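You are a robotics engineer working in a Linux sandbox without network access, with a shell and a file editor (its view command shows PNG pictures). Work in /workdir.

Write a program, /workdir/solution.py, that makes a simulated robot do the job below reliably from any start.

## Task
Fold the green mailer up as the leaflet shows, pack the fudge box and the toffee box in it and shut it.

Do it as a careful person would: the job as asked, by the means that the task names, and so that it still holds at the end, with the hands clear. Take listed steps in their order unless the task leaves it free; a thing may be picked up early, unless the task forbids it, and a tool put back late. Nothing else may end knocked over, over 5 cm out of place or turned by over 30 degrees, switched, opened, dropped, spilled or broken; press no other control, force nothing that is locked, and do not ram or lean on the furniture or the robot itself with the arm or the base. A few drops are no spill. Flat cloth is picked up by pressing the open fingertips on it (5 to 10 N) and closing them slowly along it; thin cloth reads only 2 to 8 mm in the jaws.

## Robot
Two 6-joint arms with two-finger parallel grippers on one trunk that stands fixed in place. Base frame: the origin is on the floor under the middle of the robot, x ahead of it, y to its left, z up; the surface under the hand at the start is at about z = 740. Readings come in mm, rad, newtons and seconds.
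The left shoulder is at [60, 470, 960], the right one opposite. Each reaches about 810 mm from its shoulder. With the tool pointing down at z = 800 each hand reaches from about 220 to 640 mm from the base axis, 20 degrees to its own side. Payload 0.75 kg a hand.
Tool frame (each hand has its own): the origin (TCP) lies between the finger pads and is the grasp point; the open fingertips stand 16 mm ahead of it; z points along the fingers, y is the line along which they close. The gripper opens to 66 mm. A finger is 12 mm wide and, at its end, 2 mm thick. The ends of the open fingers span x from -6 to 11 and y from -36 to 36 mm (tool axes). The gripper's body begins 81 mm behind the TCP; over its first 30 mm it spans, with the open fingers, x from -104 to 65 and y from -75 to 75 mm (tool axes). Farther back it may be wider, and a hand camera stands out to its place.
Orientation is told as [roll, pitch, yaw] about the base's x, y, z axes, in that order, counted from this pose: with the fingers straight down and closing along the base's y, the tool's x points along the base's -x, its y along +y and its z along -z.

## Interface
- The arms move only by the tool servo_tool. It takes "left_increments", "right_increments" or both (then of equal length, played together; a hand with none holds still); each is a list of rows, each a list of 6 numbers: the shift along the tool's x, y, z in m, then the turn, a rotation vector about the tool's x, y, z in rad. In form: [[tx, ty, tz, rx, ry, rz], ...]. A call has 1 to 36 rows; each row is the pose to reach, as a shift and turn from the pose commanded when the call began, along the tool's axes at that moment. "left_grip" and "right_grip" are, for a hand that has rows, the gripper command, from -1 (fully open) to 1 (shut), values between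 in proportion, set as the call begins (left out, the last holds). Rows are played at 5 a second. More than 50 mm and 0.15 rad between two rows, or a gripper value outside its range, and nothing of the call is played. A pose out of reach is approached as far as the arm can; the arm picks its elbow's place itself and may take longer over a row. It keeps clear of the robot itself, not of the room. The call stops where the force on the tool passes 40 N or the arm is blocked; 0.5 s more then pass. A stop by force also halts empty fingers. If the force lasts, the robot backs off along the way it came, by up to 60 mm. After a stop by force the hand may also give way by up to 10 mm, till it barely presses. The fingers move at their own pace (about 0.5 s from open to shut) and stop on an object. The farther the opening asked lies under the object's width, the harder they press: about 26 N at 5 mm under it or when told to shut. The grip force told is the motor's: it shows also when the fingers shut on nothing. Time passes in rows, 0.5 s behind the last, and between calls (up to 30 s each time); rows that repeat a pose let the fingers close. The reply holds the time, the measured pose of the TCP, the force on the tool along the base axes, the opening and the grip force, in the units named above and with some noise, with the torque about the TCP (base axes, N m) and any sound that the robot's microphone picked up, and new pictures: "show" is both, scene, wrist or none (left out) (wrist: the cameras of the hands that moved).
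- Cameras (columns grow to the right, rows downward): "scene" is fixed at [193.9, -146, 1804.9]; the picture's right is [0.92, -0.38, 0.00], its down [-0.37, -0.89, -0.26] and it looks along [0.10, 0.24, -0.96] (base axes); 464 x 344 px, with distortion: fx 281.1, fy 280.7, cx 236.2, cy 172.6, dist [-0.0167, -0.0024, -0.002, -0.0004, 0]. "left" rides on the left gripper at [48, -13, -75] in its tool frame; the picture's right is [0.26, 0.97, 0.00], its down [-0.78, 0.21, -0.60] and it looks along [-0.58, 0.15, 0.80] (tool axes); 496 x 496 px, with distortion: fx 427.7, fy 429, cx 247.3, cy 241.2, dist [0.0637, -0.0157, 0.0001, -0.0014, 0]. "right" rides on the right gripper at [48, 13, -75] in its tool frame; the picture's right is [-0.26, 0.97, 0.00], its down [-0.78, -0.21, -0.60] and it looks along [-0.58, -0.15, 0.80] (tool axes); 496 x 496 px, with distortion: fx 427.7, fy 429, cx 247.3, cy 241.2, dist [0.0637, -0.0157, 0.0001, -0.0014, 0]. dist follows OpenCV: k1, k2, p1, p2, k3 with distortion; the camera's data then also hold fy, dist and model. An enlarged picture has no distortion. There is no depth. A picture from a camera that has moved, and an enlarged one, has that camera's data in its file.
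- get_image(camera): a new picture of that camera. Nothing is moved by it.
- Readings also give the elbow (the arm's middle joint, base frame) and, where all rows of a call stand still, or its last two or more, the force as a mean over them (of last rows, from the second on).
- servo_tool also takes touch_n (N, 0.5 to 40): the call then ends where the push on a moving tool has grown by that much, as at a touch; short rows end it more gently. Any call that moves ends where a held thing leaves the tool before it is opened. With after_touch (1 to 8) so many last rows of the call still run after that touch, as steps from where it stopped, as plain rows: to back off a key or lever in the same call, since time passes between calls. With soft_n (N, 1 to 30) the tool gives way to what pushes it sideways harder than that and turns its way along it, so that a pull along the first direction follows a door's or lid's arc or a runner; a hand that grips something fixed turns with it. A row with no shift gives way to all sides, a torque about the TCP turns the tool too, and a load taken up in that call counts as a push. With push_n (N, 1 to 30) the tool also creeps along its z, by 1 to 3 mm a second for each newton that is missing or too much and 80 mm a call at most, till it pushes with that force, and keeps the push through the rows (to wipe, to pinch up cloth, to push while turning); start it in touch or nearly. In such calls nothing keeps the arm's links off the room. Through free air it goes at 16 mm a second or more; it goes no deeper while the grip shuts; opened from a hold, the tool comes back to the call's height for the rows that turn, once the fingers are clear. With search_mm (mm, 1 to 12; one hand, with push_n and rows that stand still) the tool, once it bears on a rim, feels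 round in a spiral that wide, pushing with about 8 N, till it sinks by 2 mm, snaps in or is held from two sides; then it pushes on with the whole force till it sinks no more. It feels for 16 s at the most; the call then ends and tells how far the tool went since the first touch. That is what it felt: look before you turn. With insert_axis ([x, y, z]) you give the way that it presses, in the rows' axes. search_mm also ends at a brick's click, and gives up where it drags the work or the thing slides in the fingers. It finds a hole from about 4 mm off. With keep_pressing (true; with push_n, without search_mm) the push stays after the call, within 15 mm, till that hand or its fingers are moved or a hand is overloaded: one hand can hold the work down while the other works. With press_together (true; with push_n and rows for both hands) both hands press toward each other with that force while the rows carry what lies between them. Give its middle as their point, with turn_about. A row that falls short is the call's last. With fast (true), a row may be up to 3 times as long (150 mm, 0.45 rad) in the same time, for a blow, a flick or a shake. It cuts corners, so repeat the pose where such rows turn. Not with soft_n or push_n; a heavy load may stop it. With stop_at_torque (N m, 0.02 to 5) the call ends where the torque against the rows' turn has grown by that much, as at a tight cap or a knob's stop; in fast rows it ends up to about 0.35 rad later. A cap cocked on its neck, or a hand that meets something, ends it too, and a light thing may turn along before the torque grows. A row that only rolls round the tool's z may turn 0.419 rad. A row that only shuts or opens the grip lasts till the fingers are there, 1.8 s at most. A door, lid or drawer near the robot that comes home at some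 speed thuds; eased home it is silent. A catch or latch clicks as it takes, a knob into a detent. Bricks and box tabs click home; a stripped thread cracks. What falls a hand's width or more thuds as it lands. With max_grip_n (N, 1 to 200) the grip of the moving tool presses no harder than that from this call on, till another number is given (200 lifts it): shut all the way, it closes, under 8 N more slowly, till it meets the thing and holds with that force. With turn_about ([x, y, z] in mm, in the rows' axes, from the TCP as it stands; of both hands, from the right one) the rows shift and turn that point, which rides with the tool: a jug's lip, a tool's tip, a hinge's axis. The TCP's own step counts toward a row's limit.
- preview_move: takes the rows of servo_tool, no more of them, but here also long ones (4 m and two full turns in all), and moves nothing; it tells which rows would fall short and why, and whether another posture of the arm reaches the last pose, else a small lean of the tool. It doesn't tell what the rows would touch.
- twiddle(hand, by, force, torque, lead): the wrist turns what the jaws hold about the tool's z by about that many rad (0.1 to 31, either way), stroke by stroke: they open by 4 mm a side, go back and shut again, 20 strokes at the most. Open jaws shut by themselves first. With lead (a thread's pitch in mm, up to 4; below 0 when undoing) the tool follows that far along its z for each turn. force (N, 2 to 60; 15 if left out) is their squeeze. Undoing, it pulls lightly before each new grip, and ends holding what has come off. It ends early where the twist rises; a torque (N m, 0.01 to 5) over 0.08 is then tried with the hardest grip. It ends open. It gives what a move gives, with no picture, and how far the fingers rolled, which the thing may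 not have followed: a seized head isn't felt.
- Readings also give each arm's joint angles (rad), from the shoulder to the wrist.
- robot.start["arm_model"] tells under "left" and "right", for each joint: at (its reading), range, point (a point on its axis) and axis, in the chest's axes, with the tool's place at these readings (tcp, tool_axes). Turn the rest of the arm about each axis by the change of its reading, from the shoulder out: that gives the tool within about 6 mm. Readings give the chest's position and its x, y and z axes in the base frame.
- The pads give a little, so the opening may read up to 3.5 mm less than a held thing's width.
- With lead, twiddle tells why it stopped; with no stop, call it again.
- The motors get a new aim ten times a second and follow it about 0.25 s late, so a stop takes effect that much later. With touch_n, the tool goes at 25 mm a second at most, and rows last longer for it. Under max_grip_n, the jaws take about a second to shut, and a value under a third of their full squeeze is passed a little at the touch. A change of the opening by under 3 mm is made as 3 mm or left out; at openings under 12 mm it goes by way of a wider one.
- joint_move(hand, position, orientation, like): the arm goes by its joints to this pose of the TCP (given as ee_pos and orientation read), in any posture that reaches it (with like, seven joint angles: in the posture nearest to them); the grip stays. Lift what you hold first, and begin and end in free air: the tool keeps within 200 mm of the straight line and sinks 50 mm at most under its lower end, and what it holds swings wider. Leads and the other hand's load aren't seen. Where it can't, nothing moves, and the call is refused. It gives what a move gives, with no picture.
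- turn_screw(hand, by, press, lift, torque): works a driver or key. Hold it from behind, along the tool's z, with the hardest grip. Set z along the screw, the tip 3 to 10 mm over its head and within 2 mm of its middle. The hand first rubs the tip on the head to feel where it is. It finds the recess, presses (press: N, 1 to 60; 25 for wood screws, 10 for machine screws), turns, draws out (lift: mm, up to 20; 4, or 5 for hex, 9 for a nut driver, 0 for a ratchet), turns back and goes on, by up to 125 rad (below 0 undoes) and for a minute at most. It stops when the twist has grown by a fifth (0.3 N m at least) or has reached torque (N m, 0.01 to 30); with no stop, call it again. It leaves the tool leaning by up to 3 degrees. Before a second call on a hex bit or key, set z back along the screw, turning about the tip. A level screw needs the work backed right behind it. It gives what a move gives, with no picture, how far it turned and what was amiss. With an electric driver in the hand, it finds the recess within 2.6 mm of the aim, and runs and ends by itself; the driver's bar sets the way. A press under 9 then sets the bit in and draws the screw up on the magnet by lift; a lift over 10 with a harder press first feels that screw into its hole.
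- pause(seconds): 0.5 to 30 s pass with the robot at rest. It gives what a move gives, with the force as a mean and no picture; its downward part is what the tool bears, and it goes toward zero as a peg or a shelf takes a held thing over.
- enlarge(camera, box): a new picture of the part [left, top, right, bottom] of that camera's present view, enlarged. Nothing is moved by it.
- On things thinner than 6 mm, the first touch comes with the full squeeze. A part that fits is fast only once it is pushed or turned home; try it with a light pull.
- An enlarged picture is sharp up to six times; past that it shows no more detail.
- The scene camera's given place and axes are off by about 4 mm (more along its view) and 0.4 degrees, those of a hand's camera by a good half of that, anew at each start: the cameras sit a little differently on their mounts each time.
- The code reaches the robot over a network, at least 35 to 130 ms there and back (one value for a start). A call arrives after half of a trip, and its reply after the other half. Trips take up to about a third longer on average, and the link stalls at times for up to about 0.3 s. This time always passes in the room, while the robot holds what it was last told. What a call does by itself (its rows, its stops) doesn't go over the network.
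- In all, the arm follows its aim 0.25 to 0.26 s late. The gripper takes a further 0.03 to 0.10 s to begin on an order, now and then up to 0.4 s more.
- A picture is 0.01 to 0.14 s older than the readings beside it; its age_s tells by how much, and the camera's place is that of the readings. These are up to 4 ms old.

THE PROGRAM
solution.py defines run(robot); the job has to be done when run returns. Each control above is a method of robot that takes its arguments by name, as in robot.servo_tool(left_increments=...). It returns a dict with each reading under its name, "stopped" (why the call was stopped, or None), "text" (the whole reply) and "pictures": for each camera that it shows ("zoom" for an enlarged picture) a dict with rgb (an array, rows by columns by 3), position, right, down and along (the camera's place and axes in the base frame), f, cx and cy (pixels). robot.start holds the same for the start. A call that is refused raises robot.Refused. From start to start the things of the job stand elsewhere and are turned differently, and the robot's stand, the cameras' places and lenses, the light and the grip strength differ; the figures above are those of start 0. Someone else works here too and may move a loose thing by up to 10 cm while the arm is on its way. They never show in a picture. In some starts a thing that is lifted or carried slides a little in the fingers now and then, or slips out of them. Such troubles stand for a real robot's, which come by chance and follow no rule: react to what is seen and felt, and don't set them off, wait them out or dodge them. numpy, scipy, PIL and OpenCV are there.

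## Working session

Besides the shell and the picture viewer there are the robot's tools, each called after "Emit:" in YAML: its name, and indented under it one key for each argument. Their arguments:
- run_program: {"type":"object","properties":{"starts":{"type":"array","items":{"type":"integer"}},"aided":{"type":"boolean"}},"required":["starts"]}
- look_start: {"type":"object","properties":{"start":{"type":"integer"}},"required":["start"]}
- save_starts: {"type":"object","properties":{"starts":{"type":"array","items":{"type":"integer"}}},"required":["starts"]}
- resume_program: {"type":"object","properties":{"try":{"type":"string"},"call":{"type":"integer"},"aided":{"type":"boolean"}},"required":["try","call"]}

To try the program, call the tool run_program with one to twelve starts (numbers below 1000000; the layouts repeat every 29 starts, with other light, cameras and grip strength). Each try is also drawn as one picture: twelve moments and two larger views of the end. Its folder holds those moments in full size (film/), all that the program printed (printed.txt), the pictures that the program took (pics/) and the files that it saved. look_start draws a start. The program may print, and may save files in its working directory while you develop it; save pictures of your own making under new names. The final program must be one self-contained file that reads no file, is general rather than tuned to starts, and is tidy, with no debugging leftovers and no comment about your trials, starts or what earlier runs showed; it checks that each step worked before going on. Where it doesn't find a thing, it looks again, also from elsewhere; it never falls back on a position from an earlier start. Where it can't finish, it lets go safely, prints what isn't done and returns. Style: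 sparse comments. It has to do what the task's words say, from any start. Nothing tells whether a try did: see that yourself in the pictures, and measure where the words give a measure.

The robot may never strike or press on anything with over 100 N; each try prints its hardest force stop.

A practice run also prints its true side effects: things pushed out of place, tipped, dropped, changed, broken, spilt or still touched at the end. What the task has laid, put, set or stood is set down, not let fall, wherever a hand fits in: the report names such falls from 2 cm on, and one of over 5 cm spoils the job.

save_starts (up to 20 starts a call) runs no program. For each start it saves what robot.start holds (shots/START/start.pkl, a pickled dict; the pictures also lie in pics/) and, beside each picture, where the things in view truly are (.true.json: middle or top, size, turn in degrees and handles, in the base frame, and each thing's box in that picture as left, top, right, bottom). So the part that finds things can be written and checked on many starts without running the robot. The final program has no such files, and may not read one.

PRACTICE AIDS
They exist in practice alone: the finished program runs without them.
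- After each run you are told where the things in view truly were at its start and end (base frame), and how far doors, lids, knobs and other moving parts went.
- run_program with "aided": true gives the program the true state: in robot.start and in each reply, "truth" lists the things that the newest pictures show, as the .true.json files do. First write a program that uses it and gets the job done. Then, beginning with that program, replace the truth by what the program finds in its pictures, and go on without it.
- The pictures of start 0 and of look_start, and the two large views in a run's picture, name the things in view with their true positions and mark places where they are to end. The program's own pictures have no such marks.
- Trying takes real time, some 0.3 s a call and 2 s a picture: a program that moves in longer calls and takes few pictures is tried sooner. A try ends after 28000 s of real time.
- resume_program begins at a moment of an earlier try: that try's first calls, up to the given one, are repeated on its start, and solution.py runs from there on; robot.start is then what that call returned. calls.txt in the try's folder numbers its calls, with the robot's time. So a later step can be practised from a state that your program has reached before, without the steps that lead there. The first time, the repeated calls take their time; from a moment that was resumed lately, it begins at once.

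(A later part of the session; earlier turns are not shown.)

```bash
cd /workdir; ls
```

```text
dev
dry.sh
dry2.sh
exp
lg.sh
lg2.sh
mk.sh
pics
runs
shots
solution.py
src
start0
```

```bash
cd /workdir; cat src/a_geom.py src/b_arm.py src/c_model.py
```

```text
"""Folds a roll-end mailer, packs two sweets boxes in it and shuts it.

Lengths are in mm and angles in degrees, except for joint angles (rad). The mailer's frame has its
origin under the middle of the base, u (x) toward the lid and v (y) to the left.
"""
import cv2
import numpy as np
from scipy.ndimage import map_coordinates
from scipy.optimize import least_squares
from scipy.spatial.transform import Rotation

TABLE = 740.0
DOWN = np.diag([-1.0, 1.0, -1.0])
inv = np.linalg.inv
norm = np.linalg.norm


def sin(a):
    return np.sin(np.radians(a))


def cos(a):
    return np.cos(np.radians(a))


def rot(vector):
    return cv2.Rodrigues(np.asarray(vector, float))[0]


def rotvec(R):
    return Rotation.from_matrix(R).as_rotvec()


def rx(a):
    return rot([np.radians(a), 0, 0])


def ry(a):
    return rot([0, np.radians(a), 0])


def rz(a):
    return rot([0, 0, np.radians(a)])


def pose(p, R=np.eye(3)):
    T = np.eye(4)
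    T[:3, :3], T[:3, 3] = R, p
    return T


def apply(T, points):
    return np.asarray(points, float) @ T[:3, :3].T + T[:3, 3]


def blend(A, B, s):
    return pose(A[:3, 3] * (1 - s) + B[:3, 3] * s, A[:3, :3] @ rot(rotvec(A[:3, :3].T @ B[:3, :3]) * s))


def wrap(a, period=360):
    return (a + period / 2) % period - period / 2


def yaw_of(T):
    return np.degrees(np.arctan2(T[1, 0], T[0, 0]))


def on_table(x, y, yaw):
    return pose([x, y, TABLE], rz(yaw))


UPPER_ARM, FOREARM, HAND, ELBOW_BEND = 305.9, 300.0, 199.7, 0.196
STIFFNESS = np.array([137.0, 270.0, 270.0, 100.0, 120.0, 50.0])
TIP = np.array([1.5, 0.0, 16.0])


def at(p, R, point=TIP):
    """The tool pose that puts a point of the tool at p."""
    return pose(np.asarray(p, float) - R @ point, R)


class Arm:
    """One arm's kinematics, with its calibration and the state of its joints' friction."""

    def __init__(self, name, reply):
        self.name = name
        self.side = 1 if name == "left" else -1
        self.shoulder = np.array([60.0, 470.0 * self.side, 960.0])
        self.offsets = np.zeros(6)
        self.mount = np.eye(4)
        self.trend = np.zeros(6)
        self.grip = -1.0
        self.read(reply)
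        self.command = self.reading
        self.goal = self.pose

    def read(self, reply):
        by_joints = self.fk(np.delete(reply[self.name + "_joint angles"], 2))
        told = Rotation.from_euler("xyz", reply[self.name + "_orientation"]).as_matrix() @ DOWN
        self.reading = pose(reply[self.name + "_ee_pos"], blend(by_joints, pose([0, 0, 0], told), 0.4)[:3, :3])
        self.joints = self.ik(self.reading)
        self.gap = reply[self.name + "_finger_gap"]
        self.force = np.array(reply[self.name + "_force"])

    @property
    def pose(self):
        return self.fk(self.joints + self.offsets)

    def links(self, q):
        waist = rot([0, 0, -self.side * q[0]])
        elbow = self.shoulder + waist @ rot([0, q[1] + ELBOW_BEND, 0]) @ [0, 0, UPPER_ARM]
        fore = waist @ rot([0, q[1] + q[2], 0])
        R = fore @ rot([0, 0, -self.side * q[3]]) @ rot([0, q[4], 0]) @ rot([0, 0, -self.side * q[5]])
        return elbow, elbow + fore[:, 2] * FOREARM, R

    def fk(self, q):
        _, wrist, R = self.links(q)
        return pose(wrist + R[:, 2] * HAND, R)

    def ik(self, T):
        w = T[:3, 3] - T[:3, 2] * HAND - self.shoulder
        waist = np.arctan2(w[1], w[0])
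        bend = np.arccos(np.clip((w @ w - UPPER_ARM**2 - FOREARM**2) / (2 * UPPER_ARM * FOREARM), -1, 1))
        lean = np.arctan2(np.hypot(w[0], w[1]), w[2]) - np.arctan2(
            FOREARM * np.sin(bend), UPPER_ARM + FOREARM * np.cos(bend))
        W = (rot([0, 0, waist]) @ rot([0, lean + bend, 0])).T @ T[:3, :3]
        s = -self.side
        return np.array([s * waist, lean - ELBOW_BEND, bend + ELBOW_BEND, s * np.arctan2(W[1, 2], W[0, 2]),
                         np.arccos(np.clip(W[2, 2], -1, 1)), s * np.arctan2(W[2, 1], -W[2, 0])])

    def lead(self, q):
        """How far the command has to lie ahead of each joint, against sag and friction."""
        elbow, wrist, R = self.links(q)
        outward = rot([0, 0, -self.side * q[0]])[:, 0]
        weighted = 0.9 * elbow + 1.5 * wrist + 0.9 * (wrist + R @ [-10, 0, 75]) - 3.3 * self.shoulder
        load = 9.81e-3 * weighted @ outward
        sag = np.array([0, -0.83 + 0.105 * load, -0.05, 0, 0.1, 0])
        play = np.array([0.16, 0.3 + 0.065 * load, 0.42, 0.2, 0.25, 0.2])
        return np.radians(play * self.trend - sag)

    def command_for(self, target):
        q = self.ik(target) - self.offsets
        change = wrap(np.degrees(q - self.expected))
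        self.trend = np.where(np.abs(change) > 0.05, np.sign(change), self.trend)
        self.expected = np.where(np.abs(change) > 0.05, q, self.expected)
        return self.fk(q + self.lead(q))

    def bearing(self, T, force):
        """The goal at which fingertips that are stopped at pose T exert this force."""
        q, tip = self.ik(T), apply(T, TIP)
        torques = np.array([(apply(self.fk(q + d), TIP) - tip) @ force for d in 1e-3 * np.eye(6)])
        return self.fk(q + torques / STIFFNESS)


class Motion:
    """Moves the hands along true poses in the base frame."""

    def __init__(self, robot):
        self.robot = robot
        self.reply = robot.start
        self.left, self.right = self.arms = Arm("left", robot.start), Arm("right", robot.start)

    def take(self, reply):
        self.reply = reply
        for arm in self.arms:
            arm.read(reply)
        return reply

    def move(self, paths, step=30, turn=7, rest=0, grip=None, **options):
        """paths: {arm: pose or list of poses}. Returns whether the move ran to its end."""
        paths = {arm: p if isinstance(p, list) else [p] for arm, p in paths.items()}
        if grip is not None:
            for arm in paths:
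                arm.grip = grip

        def parts(starts, ends, mm, degrees):
            return int(np.ceil(max(max(norm(ends[a][:3, 3] - starts[a][:3, 3]) / mm,
                                       np.degrees(norm(rotvec(starts[a][:3, :3].T @ ends[a][:3, :3]))) / degrees, 0.5)
                                   for a in paths) - 1e-6))

        for arm in paths:
            arm.expected = arm.joints
        goals, commands, rows = {a: a.goal for a in paths}, {a: a.command for a in paths}, []
        for i in range(max(map(len, paths.values()))):
            ends = {a: p[min(i, len(p) - 1)] for a, p in paths.items()}
            swing = max(np.abs(wrap(np.degrees(a.ik(ends[a]) - a.ik(goals[a])))).max() for a in paths)
            n = max(parts(goals, ends, step, turn), int(np.ceil(swing / 10)))
            for j in range(n):
                new = {a: a.command_for(blend(goals[a], ends[a], (j + 1) / n)) for a in paths}
                m = parts(commands, new, 49, 8.5)
                rows += [{a: blend(commands[a], new[a], (k + 1) / m) for a in paths} for k in range(m)]
                commands = new
            goals = ends
        rows += [commands] * rest
        for first in range(0, len(rows), 36):
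            chunk, arguments = rows[first:first + 36], dict(options)
            for arm in paths:
                steps = [inv(arm.command) @ row[arm] for row in chunk]
                arguments[arm.name + "_increments"] = [[*(T[:3, 3] / 1000), *rotvec(T[:3, :3])] for T in steps]
                arguments[arm.name + "_grip"] = arm.grip
            stopped = self.take(self.robot.servo_tool(**arguments))["stopped"]
            for arm in paths:
                arm.command, arm.goal = (arm.reading, arm.pose) if stopped else (chunk[-1][arm], goals[arm])
            if stopped:
                return False
        return True

    def settle(self, *arms, within=2.0, tries=2):
        """Brings hands that stand in free air onto their goals."""
        for _ in range(tries):
            off = {arm: arm.goal for arm in arms if norm(apply(arm.pose, TIP) - apply(arm.goal, TIP)) > within}
            if not off:
                break
            self.move(off, rest=1)


CARD = 2.6
FRONT_U, BACK_U, LID_U, TUCK_U = -66.5, 66.5, 135.6, 265.1
EAR_V, OUTER_V, TOP_V, INNER_V, WING_V = 105.0, 108.3, 177.4, 184.2, 96.8


def mirrored(half):
    return half + [(u, -v) for u, v in half[::-1] if v]


def make_panels():
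    """name: (parent, a point of the crease, its axis, outline), all in the flat blank."""
    panels = {
        "base": (None, None, None, mirrored([(BACK_U, OUTER_V), (FRONT_U, OUTER_V)])),
        "front": ("base", (FRONT_U, 0), (0, 1), mirrored(
            [(FRONT_U, 105.3), (-135.3, 105.3), (-135.3, 11), (-127.5, 7.8), (-124.3, 0)])),
        "back": ("base", (BACK_U, 0), (0, -1), mirrored([(LID_U, 105.3), (BACK_U, 105.3)])),
        "lid": ("back", (LID_U, 0), (0, -1), mirrored([(TUCK_U, 97.5), (LID_U, 97.5)])),
        "tuck": ("lid", (TUCK_U, 0), (0, -1), mirrored(
            [(327.3, 72), (325.8, 79.7), (321.4, 86.1), (315, 90.5), (307.3, 92), (TUCK_U, 92)])),
    }
    ear = [(133, EAR_V), (130.6, 142), (117.2, 166.9), (73.2, 166.9), (69.6, 163.4), (69.6, EAR_V)]
    for s, side in ((1, "left"), (-1, "right")):
        for name, parent, v, outline in (
                ("front ear", "front", EAR_V, [(-u, v) for u, v in ear]),
                ("back ear", "back", EAR_V, ear),
                ("outer", "base", OUTER_V, [(67.8, OUTER_V), (67.8, TOP_V), (-67.8, TOP_V), (-67.8, OUTER_V)]),
                ("top", side + " outer", TOP_V, [(63.7, TOP_V), (63.4, INNER_V), (-63.4, INNER_V), (-63.7, TOP_V)]),
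                ("inner", side + " top", INNER_V, [
                    (63.4, INNER_V), (60.7, 250.5), (47, 250.5), (45, 253.3), (25, 253.3), (23, 250.5), (-23, 250.5),
                    (-25, 253.3), (-45, 253.3), (-47, 250.5), (-60.7, 250.5), (-63.4, INNER_V)]),
                ("wing", "lid", WING_V, [
                    (257.9, WING_V), (236.9, 156.4), (192.5, 156.4), (177.8, 147), (163.6, 136.4), (153, 126.7),
                    (144.5, 116.6), (139.4, 106.7), (137.4, WING_V)])):
            panels[f"{side} {name}"] = (parent, (0, s * v), (s, 0), [(u, s * w) for u, w in outline])
    return panels


PANELS = make_panels()


def unfold(angles):
    """Where each panel is carried by the given crease angles, in the mailer's frame."""
    frames = {}
    for name, (parent, point, axis, _) in PANELS.items():
        if parent is None:
            frames[name] = np.eye(4)
        else:
            R, p = rot(np.radians(angles.get(name, 0.0)) * np.array([*axis, 0])), np.array([*point, CARD / 2])
            frames[name] = frames[parent] @ pose(p - R @ p, R)
    return frames
```

```bash
cd /workdir; cat exp/dbg.py exp/h.py mk.sh
```

```text
import pickle, time
def f1(a): return np.round(np.asarray(a,float),1).tolist()
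class Tap:
    def __init__(s,r): s._r=r; s.n=0; s.start=r.start; s.Refused=r.Refused; s.out=open('log.txt','w')
    def __getattr__(s,k):
        f=getattr(s._r,k)
        def g(**a):
            r=f(**a); s.n+=1
            x=[l for l in r['text'].split('\n') if not l.startswith(('t:','left_','right_','chest','left joints','right joints','stops so far'))]
            if x and k not in('get_image','enlarge'): log(f'>>',' / '.join(x)[:230])
            return r
        return g
def log(*a): print(f'#{TAP.n}',*a,file=TAP.out,flush=True)
def tap(r):
    global TAP; TAP=Tap(r); return TAP
def say(arm,tag='',M=np.eye(4),pt=TIP):
    I=inv(M); p=apply(I@arm.pose,pt)
    log(tag,arm.name[0],'tip',f1(p),'err',f1(p-apply(I@arm.goal,pt)),'F',np.round(arm.force).astype(int).tolist(),'gap',arm.gap)
def things(r):
    t=r['truth']; t=t['things'] if isinstance(t,dict) else t
    return {x['name'].replace('green mailer','').strip():x for x in t}
def true_pose(T):
    m=T.get('')
    if not m: return None
    return on_table(*m['centre'][:2],m['yaw']+90)
def truth(tag='',r=None):
    T=things(r or TAP.get_image(camera='scene'))
    def a(n): return '%d'%round(T[n]['now']) if n in T else '-'
    m=T.get('')
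    log(tag,(m['centre'],m['yaw']+90,m.get('tilt')) if m else '', 'F',a('front wall'),'B',a('back wall'),'lid',a('lid'),'tk',a('tuck flap'),*[f"|{d[0].upper()} fe {a(d+' front ear')} be {a(d+' back ear')} w {a(d+' outer wall')},{a(d+' wall top')},{a(d+' inner wall')} wg {a(d+' lid wing')}" for d in ('left','right')])
    return T
def mark(b,tag=''):
    st={k:v for k,v in b.__dict__.items() if k not in('robot','reply','left','right','arms')}
    with open('states.pkl','ab') as f: pickle.dump(dict(n=TAP.n,st=st,arms=[a.__dict__ for a in b.arms]),f)
    log('MARK',tag,'t',b.reply['t'])
def resume(b):
    s=pickle.loads(STATE); b.__dict__.update(s['st']); TAP.n=s['n']
    for a,d in zip(b.arms,s['arms']): a.__dict__.update(d)
    if DRY: DRY.cur=[a.command for a in b.arms]; DRY.M=b.M
DRY=None
def expect(M=None,follow=None,**ang):
    if DRY is None: return
    if M is not None: DRY.M=M
    DRY.follow=follow
    DRY.ang.update({k.replace('_',' '):v for k,v in ang.items()})
def note(*a):
    if DRY is not None: print('--',*a,len(DRY.poses))
def tr(tag,cams=('scene',)):
    T={}
    for c in cams: T.update(things(TAP.get_image(camera=c)))
    return truth(tag,{'truth':list(T.values())})
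def zoom(b,cam,P,half=25):
    if DRY: return
    p=TAP.get_image(camera=cam)['pictures'][cam]; C=pose(p['position'],np.stack([p['right'],p['down'],p['along']],1))
    if cam!='scene':
        a=getattr(b,cam); C=a.pose@inv(a.reading)@C@a.mount
    q=apply(inv(C)@b.M,P); x,y=p['cx']+p['f']*q[0]/q[2],p['cy']+p['f']*q[1]/q[2]; h=max(20,half*p['f']/q[2]); H,W=p['rgb'].shape[:2]
    log('zoom',f1([x,y,h])); x,y=np.clip(x,h,W-h),np.clip(y,h,H-h)
    TAP.enlarge(camera=cam,box=[int(x-h),int(y-h),int(x+h),int(y+h)])
MIRROR=np.diag([1.,-1,1,1])
def hand(yaw,tilt=0,toward=90): return rz(toward)@ry(tilt)@rz(yaw-toward)@DOWN
def own(b,arm,T): return b.M@(T if arm.side>0 else MIRROR@T@MIRROR)
def go(b,paths,**k): return b.move({a:[own(b,a,T) for T in (p if isinstance(p,list) else [p])] for a,p in paths.items()},**k)
def on(panel,u,v,z,R,**ang): return unfold({k.replace('_',' '):x for k,x in ang.items()})[panel]@at([u,v,z],R)
def hold(b,arm,u,v,R,n=14,z=CARD):
    go(b,{arm:[at([u,v,z+20],R),at([u,v,z+6],R)]},grip=1); go(b,{arm:at([u,v,z-1.5],R)},step=4,rest=1); say(arm,'landed',b.M); b.move({arm:arm.bearing(arm.pose,[0,0,0 if DRY else -n])},rest=1); say(arm,'holds',b.M)
def unhold(b,arm,up=25):
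    b.move({arm:[arm.pose,pose([0,0,up])@arm.pose]},step=10)

def push(b,arm,T,F):
    F=np.array(F,float)*[1,arm.side,1]
    return own(b,arm,T) if DRY else arm.bearing(own(b,arm,T),b.M[:3,:3]@F)
REF={'front wall':(-66.5,0),'back wall':(66.5,0),'lid':(135.6,0),'tuck flap':(265.1,0)}
for s,n in ((1,'left'),(-1,'right')): REF.update({n+' outer wall':(0,108.3*s),n+' wall top':(0,177.4*s),n+' inner wall':(0,184.2*s),n+' front ear':(-101.3*1,105*s),n+' back ear':(101.3,105*s)})

def refind(b,tag='',cams=('scene',)):
    T=tr(tag,cams)
    if DRY: return T
    A={k:T[k]['now'] for k in T if 'now' in T[k]}
    P=[];Q=[]
    for n,x in T.items():
        if n in REF and 'pivot' in x and (n.endswith('outer wall') or n in('front wall','back wall') or abs(x['pivot'][2]-741)<1.5 and 'inner' not in n and 'top' not in n and 'ear' not in n): P.append(REF[n]); Q.append(x['pivot'][:2])
    if len(P)<2: return T
    P,Q=np.array(P),np.array(Q); a,c=P-P.mean(0),Q-Q.mean(0)
    y=np.degrees(np.arctan2((a[:,0]*c[:,1]-a[:,1]*c[:,0]).sum(),(a*c).sum())); t=Q.mean(0)-rz(y)[:2,:2]@P.mean(0)
    b.M=on_table(*t,y); log('   M',f1(t),f1(y))
    return T
PAD=TIP+[0,33,0]
def lift(b,arm,C,r,upto,force=8,stiff=2,R=hand(0,8),point=PAD,start=0,out=(20,5)):
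    def Q(a,dr=0,dz=0): return C@at([0,(r+dr)*cos(a),max(0,(r+dr)*sin(a)-start)+dz-.5],R,point)
    def A(a):
        f=force*(1-a/200); g=stiff*min(1,a/12); return push(b,arm,Q(a),C[:3,:3]@[0,-f*cos(a)-g*sin(a),-f*sin(a)+g*cos(a)])
    go(b,{arm:[Q(0,12,20),Q(0,9,7)]},grip=-1)
    go(b,{arm:[Q(0,6),Q(0,-.5)]},step=3)
    if not start: b.move({arm:A(0)},step=4)
    b.move({arm:[A(a) for a in (3,7,12,18,24,31,38,46,54,62,70,80,90) if a<=upto and r*sin(a)>start]},step=6); say(arm,'arc',b.M,point); tr('arc',('scene',arm.name))
    go(b,{arm:[pose(C[:3,:3]@[0,12,0])@Q(upto),Q(upto*.5,out[0],out[1])]},step=15)
def keyed(x,xs,keys): return [np.interp(x,xs,k) for k in zip(*keys)]
HA,HB,HC=hand(-166,28,68),hand(-147,22,116),hand(-185,14,123)
def ear(b,arm,wall,wa,upto=150,wait=12):
    name=f'left {wall} ear'; s=1 if wall=='back' else -1
    keys=[(-85,50,60),(-80,51,62),(-88,52,86),(-75,44,104),(-80,30,125),(-82,24,160),(-73,25,160),(-60,28,165)] if s>0 else [(-165,12,90)]*8
    def P(th,r=50 if s>0 else 44,n=5 if s>0 else 9,up=0):
        return at(apply(unfold({wall:wa,name:th})[name],[s*(66.5+(35 if s>0 else 40)),EAR_V+r,-n])+[0,0,up],hand(*keyed(th,[0,30,55,72,84,96,120,147],keys)))
    swing(b,{arm:P(-25,110,up=70)},grip=1); go(b,{arm:[P(-25,70,up=15),P(-25)]})
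    expect(**{f'{arm.name} {wall} ear':upto})
    go(b,{arm:[P(th) for th in np.linspace(-10,upto,12)]},step=12); say(arm,'ear',b.M); tr('over',('scene',arm.name))
    if wait: TAP.pause(seconds=wait); tr('held',('scene',arm.name))
    expect(**{f'{arm.name} {wall} ear':88})
    go(b,{arm:[P(th) for th in np.linspace(upto-15,65,5)]+[P(55,65,12,10),P(45,120,20,70)]},step=20); refind(b,'free',('scene',arm.name))

def swing(b,paths,**k):
    out={}
    for a,p in paths.items():
        q=a.ik(a.goal); out[a]=[]
        for T in (p if isinstance(p,list) else [p]):
            e=a.ik(own(b,a,T)); n=int(np.ceil(max(np.abs(e-q)/[.07,.07,.07,.13,.13,.13])+1e-6))
            out[a]+=[a.fk(q+(e-q)*(i+1)/n) for i in range(n)]; q=e
    return b.move(out,step=45,turn=8,**k)
def brief(tag,*names,cams=('scene',)):
    T={}
    for c in cams: T.update(things(TAP.get_image(camera=c)))
    m=T.get('',{})
    log(tag,m.get('centre'),m.get('yaw'),m.get('tilt'),*[f"{n}={T.get(n,{}).get('now')}" for n in names])
SIDE=at([-60,240,130],hand(-100,25,90))
#!/bin/bash
# mk.sh "exp1 exp2" [run call]
cd /workdir; cat src/*.py exp/dbg.py > solution.py
for e in $1; do cat exp/$e.py >> solution.py; done
if [ -n "$2" ]; then python3 - $2 $3 >> solution.py <<'P'
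import sys,pickle,glob
f=open(glob.glob(f'runs/{sys.argv[1]}*/states.pkl')[0],'rb'); n=int(sys.argv[2]); best=None
try:
    while 1:
        s=pickle.load(f)
        if s['n']==n: best=s
except EOFError: pass
assert best
print('STATE=',repr(pickle.dumps(best)))
P
fi
python3 -c "exec(open('solution.py').read())"
```

```bash
cd /workdir; cat exp/f.py exp/g.py; cat exp/x18.py
```

```text
class Flap:
    def __init__(s,creases,edge,outward,flip=0,tilts=(8,22),shut=False):
        s.creases,s.edge,s.out,s.flip,s.tilts,s.shut=creases,np.array([*edge,0.]),np.array([*outward,0.]),flip,tilts,shut
        s.toward=np.degrees(np.arctan2(outward[1],outward[0])); s.point=TIP+([0,0,0] if shut else [0,33*cos(flip),0])
    def frame(s,a): return unfold({c:a/len(s.creases) for c in s.creases})[s.creases[-1]]
    def pose(s,a,below=0,off=0,up=0):
        F=s.frame(a); radial=F[:3,:3]@s.out; t=np.interp(a,[50,110],s.tilts)
        p=apply(F,s.edge)+radial*off-below*(radial if a>90 else np.array([0,0,1]))
        p[2]=max(p[2],(4 if s.shut else 2)*sin(t)-.8)+up
        return at(p,hand(s.toward-90+s.flip,t,s.toward),s.point)
    def force(s,a,radial,normal): R=s.frame(a)[:3,:3]; return R[:,2]*normal-R@s.out*radial
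def raise_(b,arm,fl,upto,radial=8,stiff=3,below=0,a0=0,wait=0,seen=()):
    def A(a): return push(b,arm,fl.pose(a,below),fl.force(a,np.interp(a,[0,110,150],[radial,min(radial,4),0]),stiff*min(1,(a-a0)/12)*(1+max(0,a-60)/90)))
    go(b,{arm:[fl.pose(a0,below,12,20),fl.pose(a0,below,9,7)]},grip=1 if fl.shut else -1)
    go(b,{arm:[fl.pose(a0,below,6),fl.pose(a0,below,-.5)]},step=3)
    if not below: b.move({arm:A(0)},step=4)
    aa=[a for a in (3,7,12,18,24,31,38,46,54,62,70,*range(80,170,10)) if a0+below<a<upto-3]+[upto]
    for part in np.array_split(aa,max(1,len(aa)//4) if seen else 1):
        expect(**{c.replace('left',arm.name):part[-1]/len(fl.creases) for c in fl.creases})
        b.move({arm:[A(a) for a in part]},step=7); say(arm,f'arc{part[-1]}',b.M,fl.point); brief('',*seen,cams=('scene',arm.name))
    if wait: TAP.pause(seconds=wait)
    rest=max(0,(.64 if wait else .55)*(upto-10*len(fl.creases)))
    expect(**{c.replace('left',arm.name):rest/len(fl.creases) for c in fl.creases})
    back=[fl.pose(a,below) for a in np.arange(upto-12,max(rest-12,80),-15)]; a=min(upto,max(rest-15,0) if back else upto)
    go(b,{arm:back+[pose(fl.out*12)@fl.pose(a,below),pose(fl.out*10)@fl.pose(min(a,rest),0,15,15)]},step=15)
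def back_ear(b,arm,wa,upto=146):
    name='left back ear'; keys=[(-103,58,73),(-114,54,76),(-102,51,83),(-55,24,132),(-62,25,160)]
    def P(th,r=53,n=5,up=0):
        return at(apply(unfold({'back':wa,name:th})[name],[66.5+25,EAR_V+r,-n])+[0,0,up],hand(*keyed(th,[0,35,65,100,147],keys)))
    swing(b,{arm:P(-22,120,up=70)},grip=1); go(b,{arm:[P(-22,85,up=15),P(-22)]})
    for th0,th1 in ((-10,65),(75,upto)):
        expect(**{f'{arm.name} back ear':th1}); go(b,{arm:[P(th) for th in np.linspace(th0,th1,7)]},step=12); brief('ear','back wall',f'{arm.name} back ear',f'{arm.name} lid wing',cams=('scene',arm.name))
    TAP.pause(seconds=10)
    expect(**{f'{arm.name} back ear':88})
    go(b,{arm:[P(th) for th in np.linspace(upto-15,95,4)]+[at([0,135,45],hand(-70,28,120)),at([-10,180,120],hand(-70,20,120))]},step=20); refind(b,'free',('scene',arm.name))
def front_ear(b,arm,wa,upto=148):
    def G(th,up=0): return on('left front ear',-(66.5+43),EAR_V+45,1.3,np.array([[0,0,1],[-1,0,0],[0,-1,0.]])@ry(-6),front=wa,left_front_ear=th)@pose([0,0,-up])
    swing(b,{arm:G(0,70)},grip=0); go(b,{arm:G(0)}); go(b,{arm:G(0)},grip=1,rest=3); say(arm,'',b.M)
    expect(**{f'{arm.name} front ear':upto}); go(b,{arm:[G(th) for th in np.linspace(10,upto,12)]},step=12)
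    TAP.pause(seconds=10)
    expect(**{f'{arm.name} front ear':88}); go(b,{arm:[G(x) for x in (130,110,90)]}); go(b,{arm:G(90)},grip=.4,rest=2); go(b,{arm:G(90,70)}); refind(b,'free',('scene',arm.name))


def grip_raise(b,arm,u=-35,s0=40,upto=84,seen=()):
    def G(a,s,r=46): return on('left inner',u,INNER_V+r,1.3,rx(-90)@DOWN,left_outer=a,left_top=s*.8,left_inner=s*.2)
    n=arm.name; cams=('scene',n)
    def see(tag): say(arm,tag,b.M); brief('',*seen,cams=cams)
    swing(b,{arm:G(0,s0,115)},grip=-.3); go(b,{arm:G(0,s0)},step=15); go(b,{arm:G(0,s0)},grip=1,rest=3); see('gripped')
    for a0,a1 in ((0,upto/2),(upto/2,upto)):
        expect(**{f'{n} outer':a1}); go(b,{arm:[G(a,s0-a/4.5) for a in np.linspace(a0,a1,6)[1:]]},step=12); see(f'a{a1}')
    expect(**{f'{n} outer':40}); go(b,{arm:[G(a,s0-16) for a in np.linspace(upto,42,5)[1:]]},step=15); go(b,{arm:G(42,s0-16)},grip=0,rest=2); go(b,{arm:G(42,s0-16,110)})

def straddle(b,arm,u=-28,lean=12,g=66,a0=38,seen=()):
    def H(t): return hand(0,t,90)@ry(-lean)
    def S(t,z=55,g=g,out=0): return at([u,109.8+out,z],H(t),TIP+[0,g/2,0])
    def U(a,out=0): return at(apply(unfold({'left outer':a})['left outer'],[u,OUTER_V+54,-.2])+[0,out,0],H(55),TIP+[0,g/2,0])
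    n=arm.name; cams=('scene',n)
    def see(tag): say(arm,tag,b.M); brief('',*seen,'back wall','front wall',f'{n} front ear',f'{n} back ear',cams=cams)
    swing(b,{arm:[pose([0,95,60])@U(a0),U(a0,100)]},grip=1-g/33); expect(**{f'{n} top':60}); go(b,{arm:[U(a0-2,35)]},step=10); see('mid'); go(b,{arm:U(a0)},step=10); see('near')
    expect(**{f'{n} outer':88}); go(b,{arm:[U(x) for x in np.linspace(a0+8,88,6)]},step=10); see(f'up')
    for t,o in ((32,2),(14,3),(0,2)):
        expect(**{f'{n} top':70,f'{n} inner':30-t}); go(b,{arm:S(t,55,g,o)},step=10,turn=4); see(f't{t}')
    G=[g,57,47,37,27,17,9]; Z=[55,46,35,27,21,17,15]
    for k in range(6):
        go(b,{arm:S(0,Z[k+1],G[k+1])},grip=1-G[k]/33,step=5); see(f'g{G[k]}')
        if b.reply['stopped']: return
    go(b,{arm:S(0,15,9)},grip=1,rest=4); see('pinch')
HE=hand(90,6,140)
def restore(b,arm,wa):
    def G(w,up=0): return at(apply(unfold({'back':w,'left back ear':88})['left back ear'],[66.5+44,EAR_V+40,1.3])+[0,0,up],hand(-180,16+w-wa,180))
    swing(b,{arm:G(wa)@pose([0,0,-60])},grip=0); go(b,{arm:G(wa)}); go(b,{arm:G(wa)},grip=1,rest=3)
    go(b,{arm:[G(w) for w in np.linspace(wa,98,5)]},step=8); say(arm,'restore',b.M); tr('down',('scene',arm.name))
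    go(b,{arm:G(88)}); go(b,{arm:G(88)},grip=.4,rest=2); go(b,{arm:G(88)@pose([0,0,-60])}); refind(b,'free',('scene',arm.name))
def straddle2(b,arm,u=-28,lean=12,seen=(),wait=10):
    def H(t): return hand(0,t,90)@ry(-lean)
    def S(z,g,out=0): return at([u,109.8+out,z],H(0),TIP+[0,g/2,0])
    def I(v,z,t): return at([u,v,z],H(t),TIP-[0,33,0])
    n=arm.name; cams=('scene',n)
    def see(tag): say(arm,tag,b.M,TIP-[0,arm.side*arm.gap/2,0]); brief('',*seen,'back wall','front wall',f'{n} front ear',f'{n} back ear',cams=cams)
    swing(b,{arm:[I(215,150,45),I(205,86,52)]},grip=-1)
    for k,ang in (((150,98,50),(52,40)),((110,100,45),(72,50)),((106,85,40),(58,90)),((104,73,35),(50,110)),((80,74,28),(60,105)),((60,73,20),(76,98)),((47,70,13),(88,92))):
        expect(**{f'{n} outer':ang[0],f'{n} top':ang[1],f'{n} inner':0}); go(b,{arm:I(*k)},step=8,turn=4); see(str(k))
        if k[0]==104 and wait: TAP.pause(seconds=wait)
    go(b,{arm:S(55,66,2)},step=10,turn=4); see('t0')
    G=[66,57,47,37,27,17,9]; Z=[55,46,35,27,21,17,15]
    expect(**{f'{n} top':90,f'{n} inner':90})
    for k in range(6):
        go(b,{arm:S(Z[k+1],G[k+1])},grip=1-G[k]/33,step=5); see(f'g{G[k]}')
        if b.reply['stopped']: return
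    go(b,{arm:S(15,9)},grip=1,rest=4); see('pinch')
def side(b,arm,holder,u=-28,lean=12):
    n=arm.name; seen=[f'{n} outer wall',f'{n} wall top',f'{n} inner wall']; cams=('scene',n)
    def see(tag): say(arm,tag,b.M); brief('',*seen,'back wall','front wall',cams=(n,))
    fl=Flap(['left top','left inner'],(-35,253.3),(0,1),0)
    swing(b,{arm:at([-35,230,70],hand(0,8,90))},grip=-1)
    raise_(b,arm,fl,38,8,3); refind(b,'P1',cams)
    raise_(b,arm,fl,110,4,3,below=8); refind(b,'P2',cams); mark(b)
    expect(**{f'{n} top':36,f'{n} inner':7})
    grip_raise(b,arm,seen=seen); refind(b,'free',cams); mark(b)
    def H(t): return hand(0,t,90)@ry(-lean)
    def S(z,g,out=0): return at([u,109.8+out,z],H(0),TIP+[0,g/2,0])
    def I(v,z,t): return at([u,v,z],H(t),TIP-[0,33,0])
    expect(**{f'{n} outer':60,f'{n} top':90,f'{n} inner':0})
    swing(b,{arm:[I(215,150,45),I(205,86,52)]},grip=-1)
    go(b,{arm:[I(150,98,50),I(115,100,45),I(108,85,40),I(104,70,35)]},step=10,turn=4); see('over'); TAP.pause(seconds=10)
    expect(**{f'{n} outer':90})
    go(b,{arm:[I(80,73,28),I(60,72,20),I(47,69,13),S(55,66,2)]},step=10,turn=4); see('t0')
    expect(**{f'{n} inner':90})
    G=[66,57,47,37,27,17,9]; Z=[55,46,35,27,22,20,20]
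    for k in range(6):
        go(b,{arm:S(Z[k+1],G[k+1])},grip=1-G[k]/33,step=5)
        if b.reply['stopped']: break
    see('closed'); go(b,{arm:S(20,9)},grip=1,rest=3); see('pinch')
    go(b,{arm:[at([u,105,20],H(0)),at([u,105,85],H(0))]},grip=.1); see('out')
    go(b,{arm:at([u,102.5,80],H(0))},grip=1,rest=1); T=at([u,102.5,72],H(0)); go(b,{arm:T},step=4); b.move({arm:push(b,arm,T,[0,0,-12])},step=5,rest=2); see('pressed')
    go(b,{arm:[T,at([u,110,100],H(0))]}); refind(b,'done',cams); mark(b)
def side(b,arm,holder,u=-28,lean=12,stage=0):
    n=arm.name; seen=[f'{n} outer wall',f'{n} wall top',f'{n} inner wall']; cams=('scene',n)
    def see(tag): say(arm,tag,b.M); brief('',*seen,'back wall','front wall',cams=(n,))
    def ex(o,t,i): expect(**{f'{n} outer':o,f'{n} top':t,f'{n} inner':i})
    if stage<1:
        fl=Flap(['left top','left inner'],(-10,250.5),(0,1),0)
        swing(b,{arm:at([-10,230,70],hand(0,8,90))},grip=-1)
        raise_(b,arm,fl,42,8,3); refind(b,'P1',cams); mark(b)
    if stage<2:
        R0=hand(0,50,90)@ry(-5)
        def Z(v,z,g=66): return at([-12,v,z],R0,TIP+[0,g/2,0])
        def Q(a,r,g=66): return Z(TOP_V+r*cos(a)+1.3*sin(a),1.3+r*sin(a)-1.3*cos(a),g)
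        def G(a,s,r=46): return on('left inner',-12,INNER_V+r,1.3,rx(-90)@DOWN@ry(-5),left_outer=a,left_top=s-15,left_inner=15)
        def F(a,s,f=7): return push(b,arm,G(a,s),[0,-f*cos(a),-f*sin(a)])
        go(b,{arm:[Z(275,30),Z(262,12)]}); go(b,{arm:[Z(256,3.5),Z(241,3.5)]},step=4)
        ex(0,25,15); go(b,{arm:[Q(8,64),Q(20,65),Q(32,63),Q(38,52)]},step=7); see('scoop')
        go(b,{arm:Q(38,52,33)},grip=0,step=8); go(b,{arm:G(10,28)},grip=1,step=8,rest=2); see('gripped')
        for a,s,f in ((12,45,8),(14,62,8),(16,82,6),(18,108,3)):
            ex(a,s-15,15); b.move({arm:F(a,s,f)},step=8,turn=5); see(f'{a},{s}')
        ex(58,55,15); go(b,{arm:[G(30,95),G(45,82),G(58,70)]},step=12); see('raised')
        ex(28,45,15); go(b,{arm:[G(45,68),G(30,66)]},step=15); go(b,{arm:G(30,66)},grip=0,rest=2); go(b,{arm:G(30,66,100)}); refind(b,'free',cams); mark(b)
    def H(t): return hand(0,t,90)@ry(-lean)
    def S(z,g,out=0,t=0): return at([u,109.8+out,z],H(t),TIP+[0,g/2,0])
    def I(v,z,t): return at([u,v,z],H(t),TIP-[0,33,0])
    swing(b,{arm:[I(215,130,45),I(205,88,52)]},grip=-1)
    ex(45,90,0)
    for k in ((150,92,50),(117,92,45),(104,81,40),(101,70,35)): go(b,{arm:I(*k)},step=10,turn=4); see(str(k))
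    TAP.pause(seconds=10)
    ex(90,90,0)
    go(b,{arm:[I(80,73,28),I(60,72,20),I(47,69,13),S(55,66,2)]},step=10,turn=4); see('t0')
    ex(90,90,90)
    for g,z,g1 in ((66,46,57),(57,35,47),(47,26,37),(37,19,30),(30,13,24)):
        go(b,{arm:S(z,g1)},grip=1-g/33,step=5)
        if b.reply['stopped']: return
    see('closed'); mark(b); go(b,{arm:S(11,14)},grip=1,rest=3); see('pinch')
    for k in range(3):
        if arm.gap<10 and not DRY: break
        go(b,{arm:[S(11,arm.gap,0,10),S(11,9,0,10),S(11,9)]},turn=4,rest=1); see('wiggle')
    go(b,{arm:[at([u,105,14],H(0)),at([u,105,85],H(0))]},grip=.1); see('out')
    go(b,{arm:at([u,102.5,80],H(0))},grip=1,rest=1); T=at([u,102.5,72],H(0)); go(b,{arm:T},step=4); b.move({arm:push(b,arm,T,[0,0,-12])},step=5,rest=2); see('pressed')
    go(b,{arm:[T,at([u,110,100],H(0))]}); refind(b,'done',cams); mark(b)
def carry(b,arm,name,to):
    if DRY: c,y=([381,320],-11) if name[0]=='f' else ([325,-384],-127)
    else: x=things(TAP.get_image(camera='scene'))[name]; c,y=x['centre'],x['yaw']; log(x)
    y=wrap(y+90*arm.side*.5,180)-90*arm.side*.5
    def P(c,y,z): return at([c[0],c[1],TABLE+z],rz(y)@DOWN)
    b.move({arm:[P(c,y,110),P(c,y,35)]},grip=-1); b.move({arm:P(c,y,5)},step=10); b.move({arm:P(c,y,5)},grip=1,rest=5,max_grip_n=12); say(arm,'grip')
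    b.move({arm:[P(c,y,40),P(to,to[2],40)]}); b.move({arm:P(to,to[2],4)},step=8); b.move({arm:P(to,to[2],4)},grip=-1,rest=2,max_grip_n=200); b.move({arm:P(to,to[2],90)})
def run(robot):
    b=Motion(tap(robot)); L,R=b.arms; resume(b); expect(back=87,front=87,lid=-22,left_back_ear=86,left_front_ear=87,right_back_ear=89,right_front_ear=89,right_top=80,right_inner=100,right_outer=90)
    side(b,L,R,stage=1)
```

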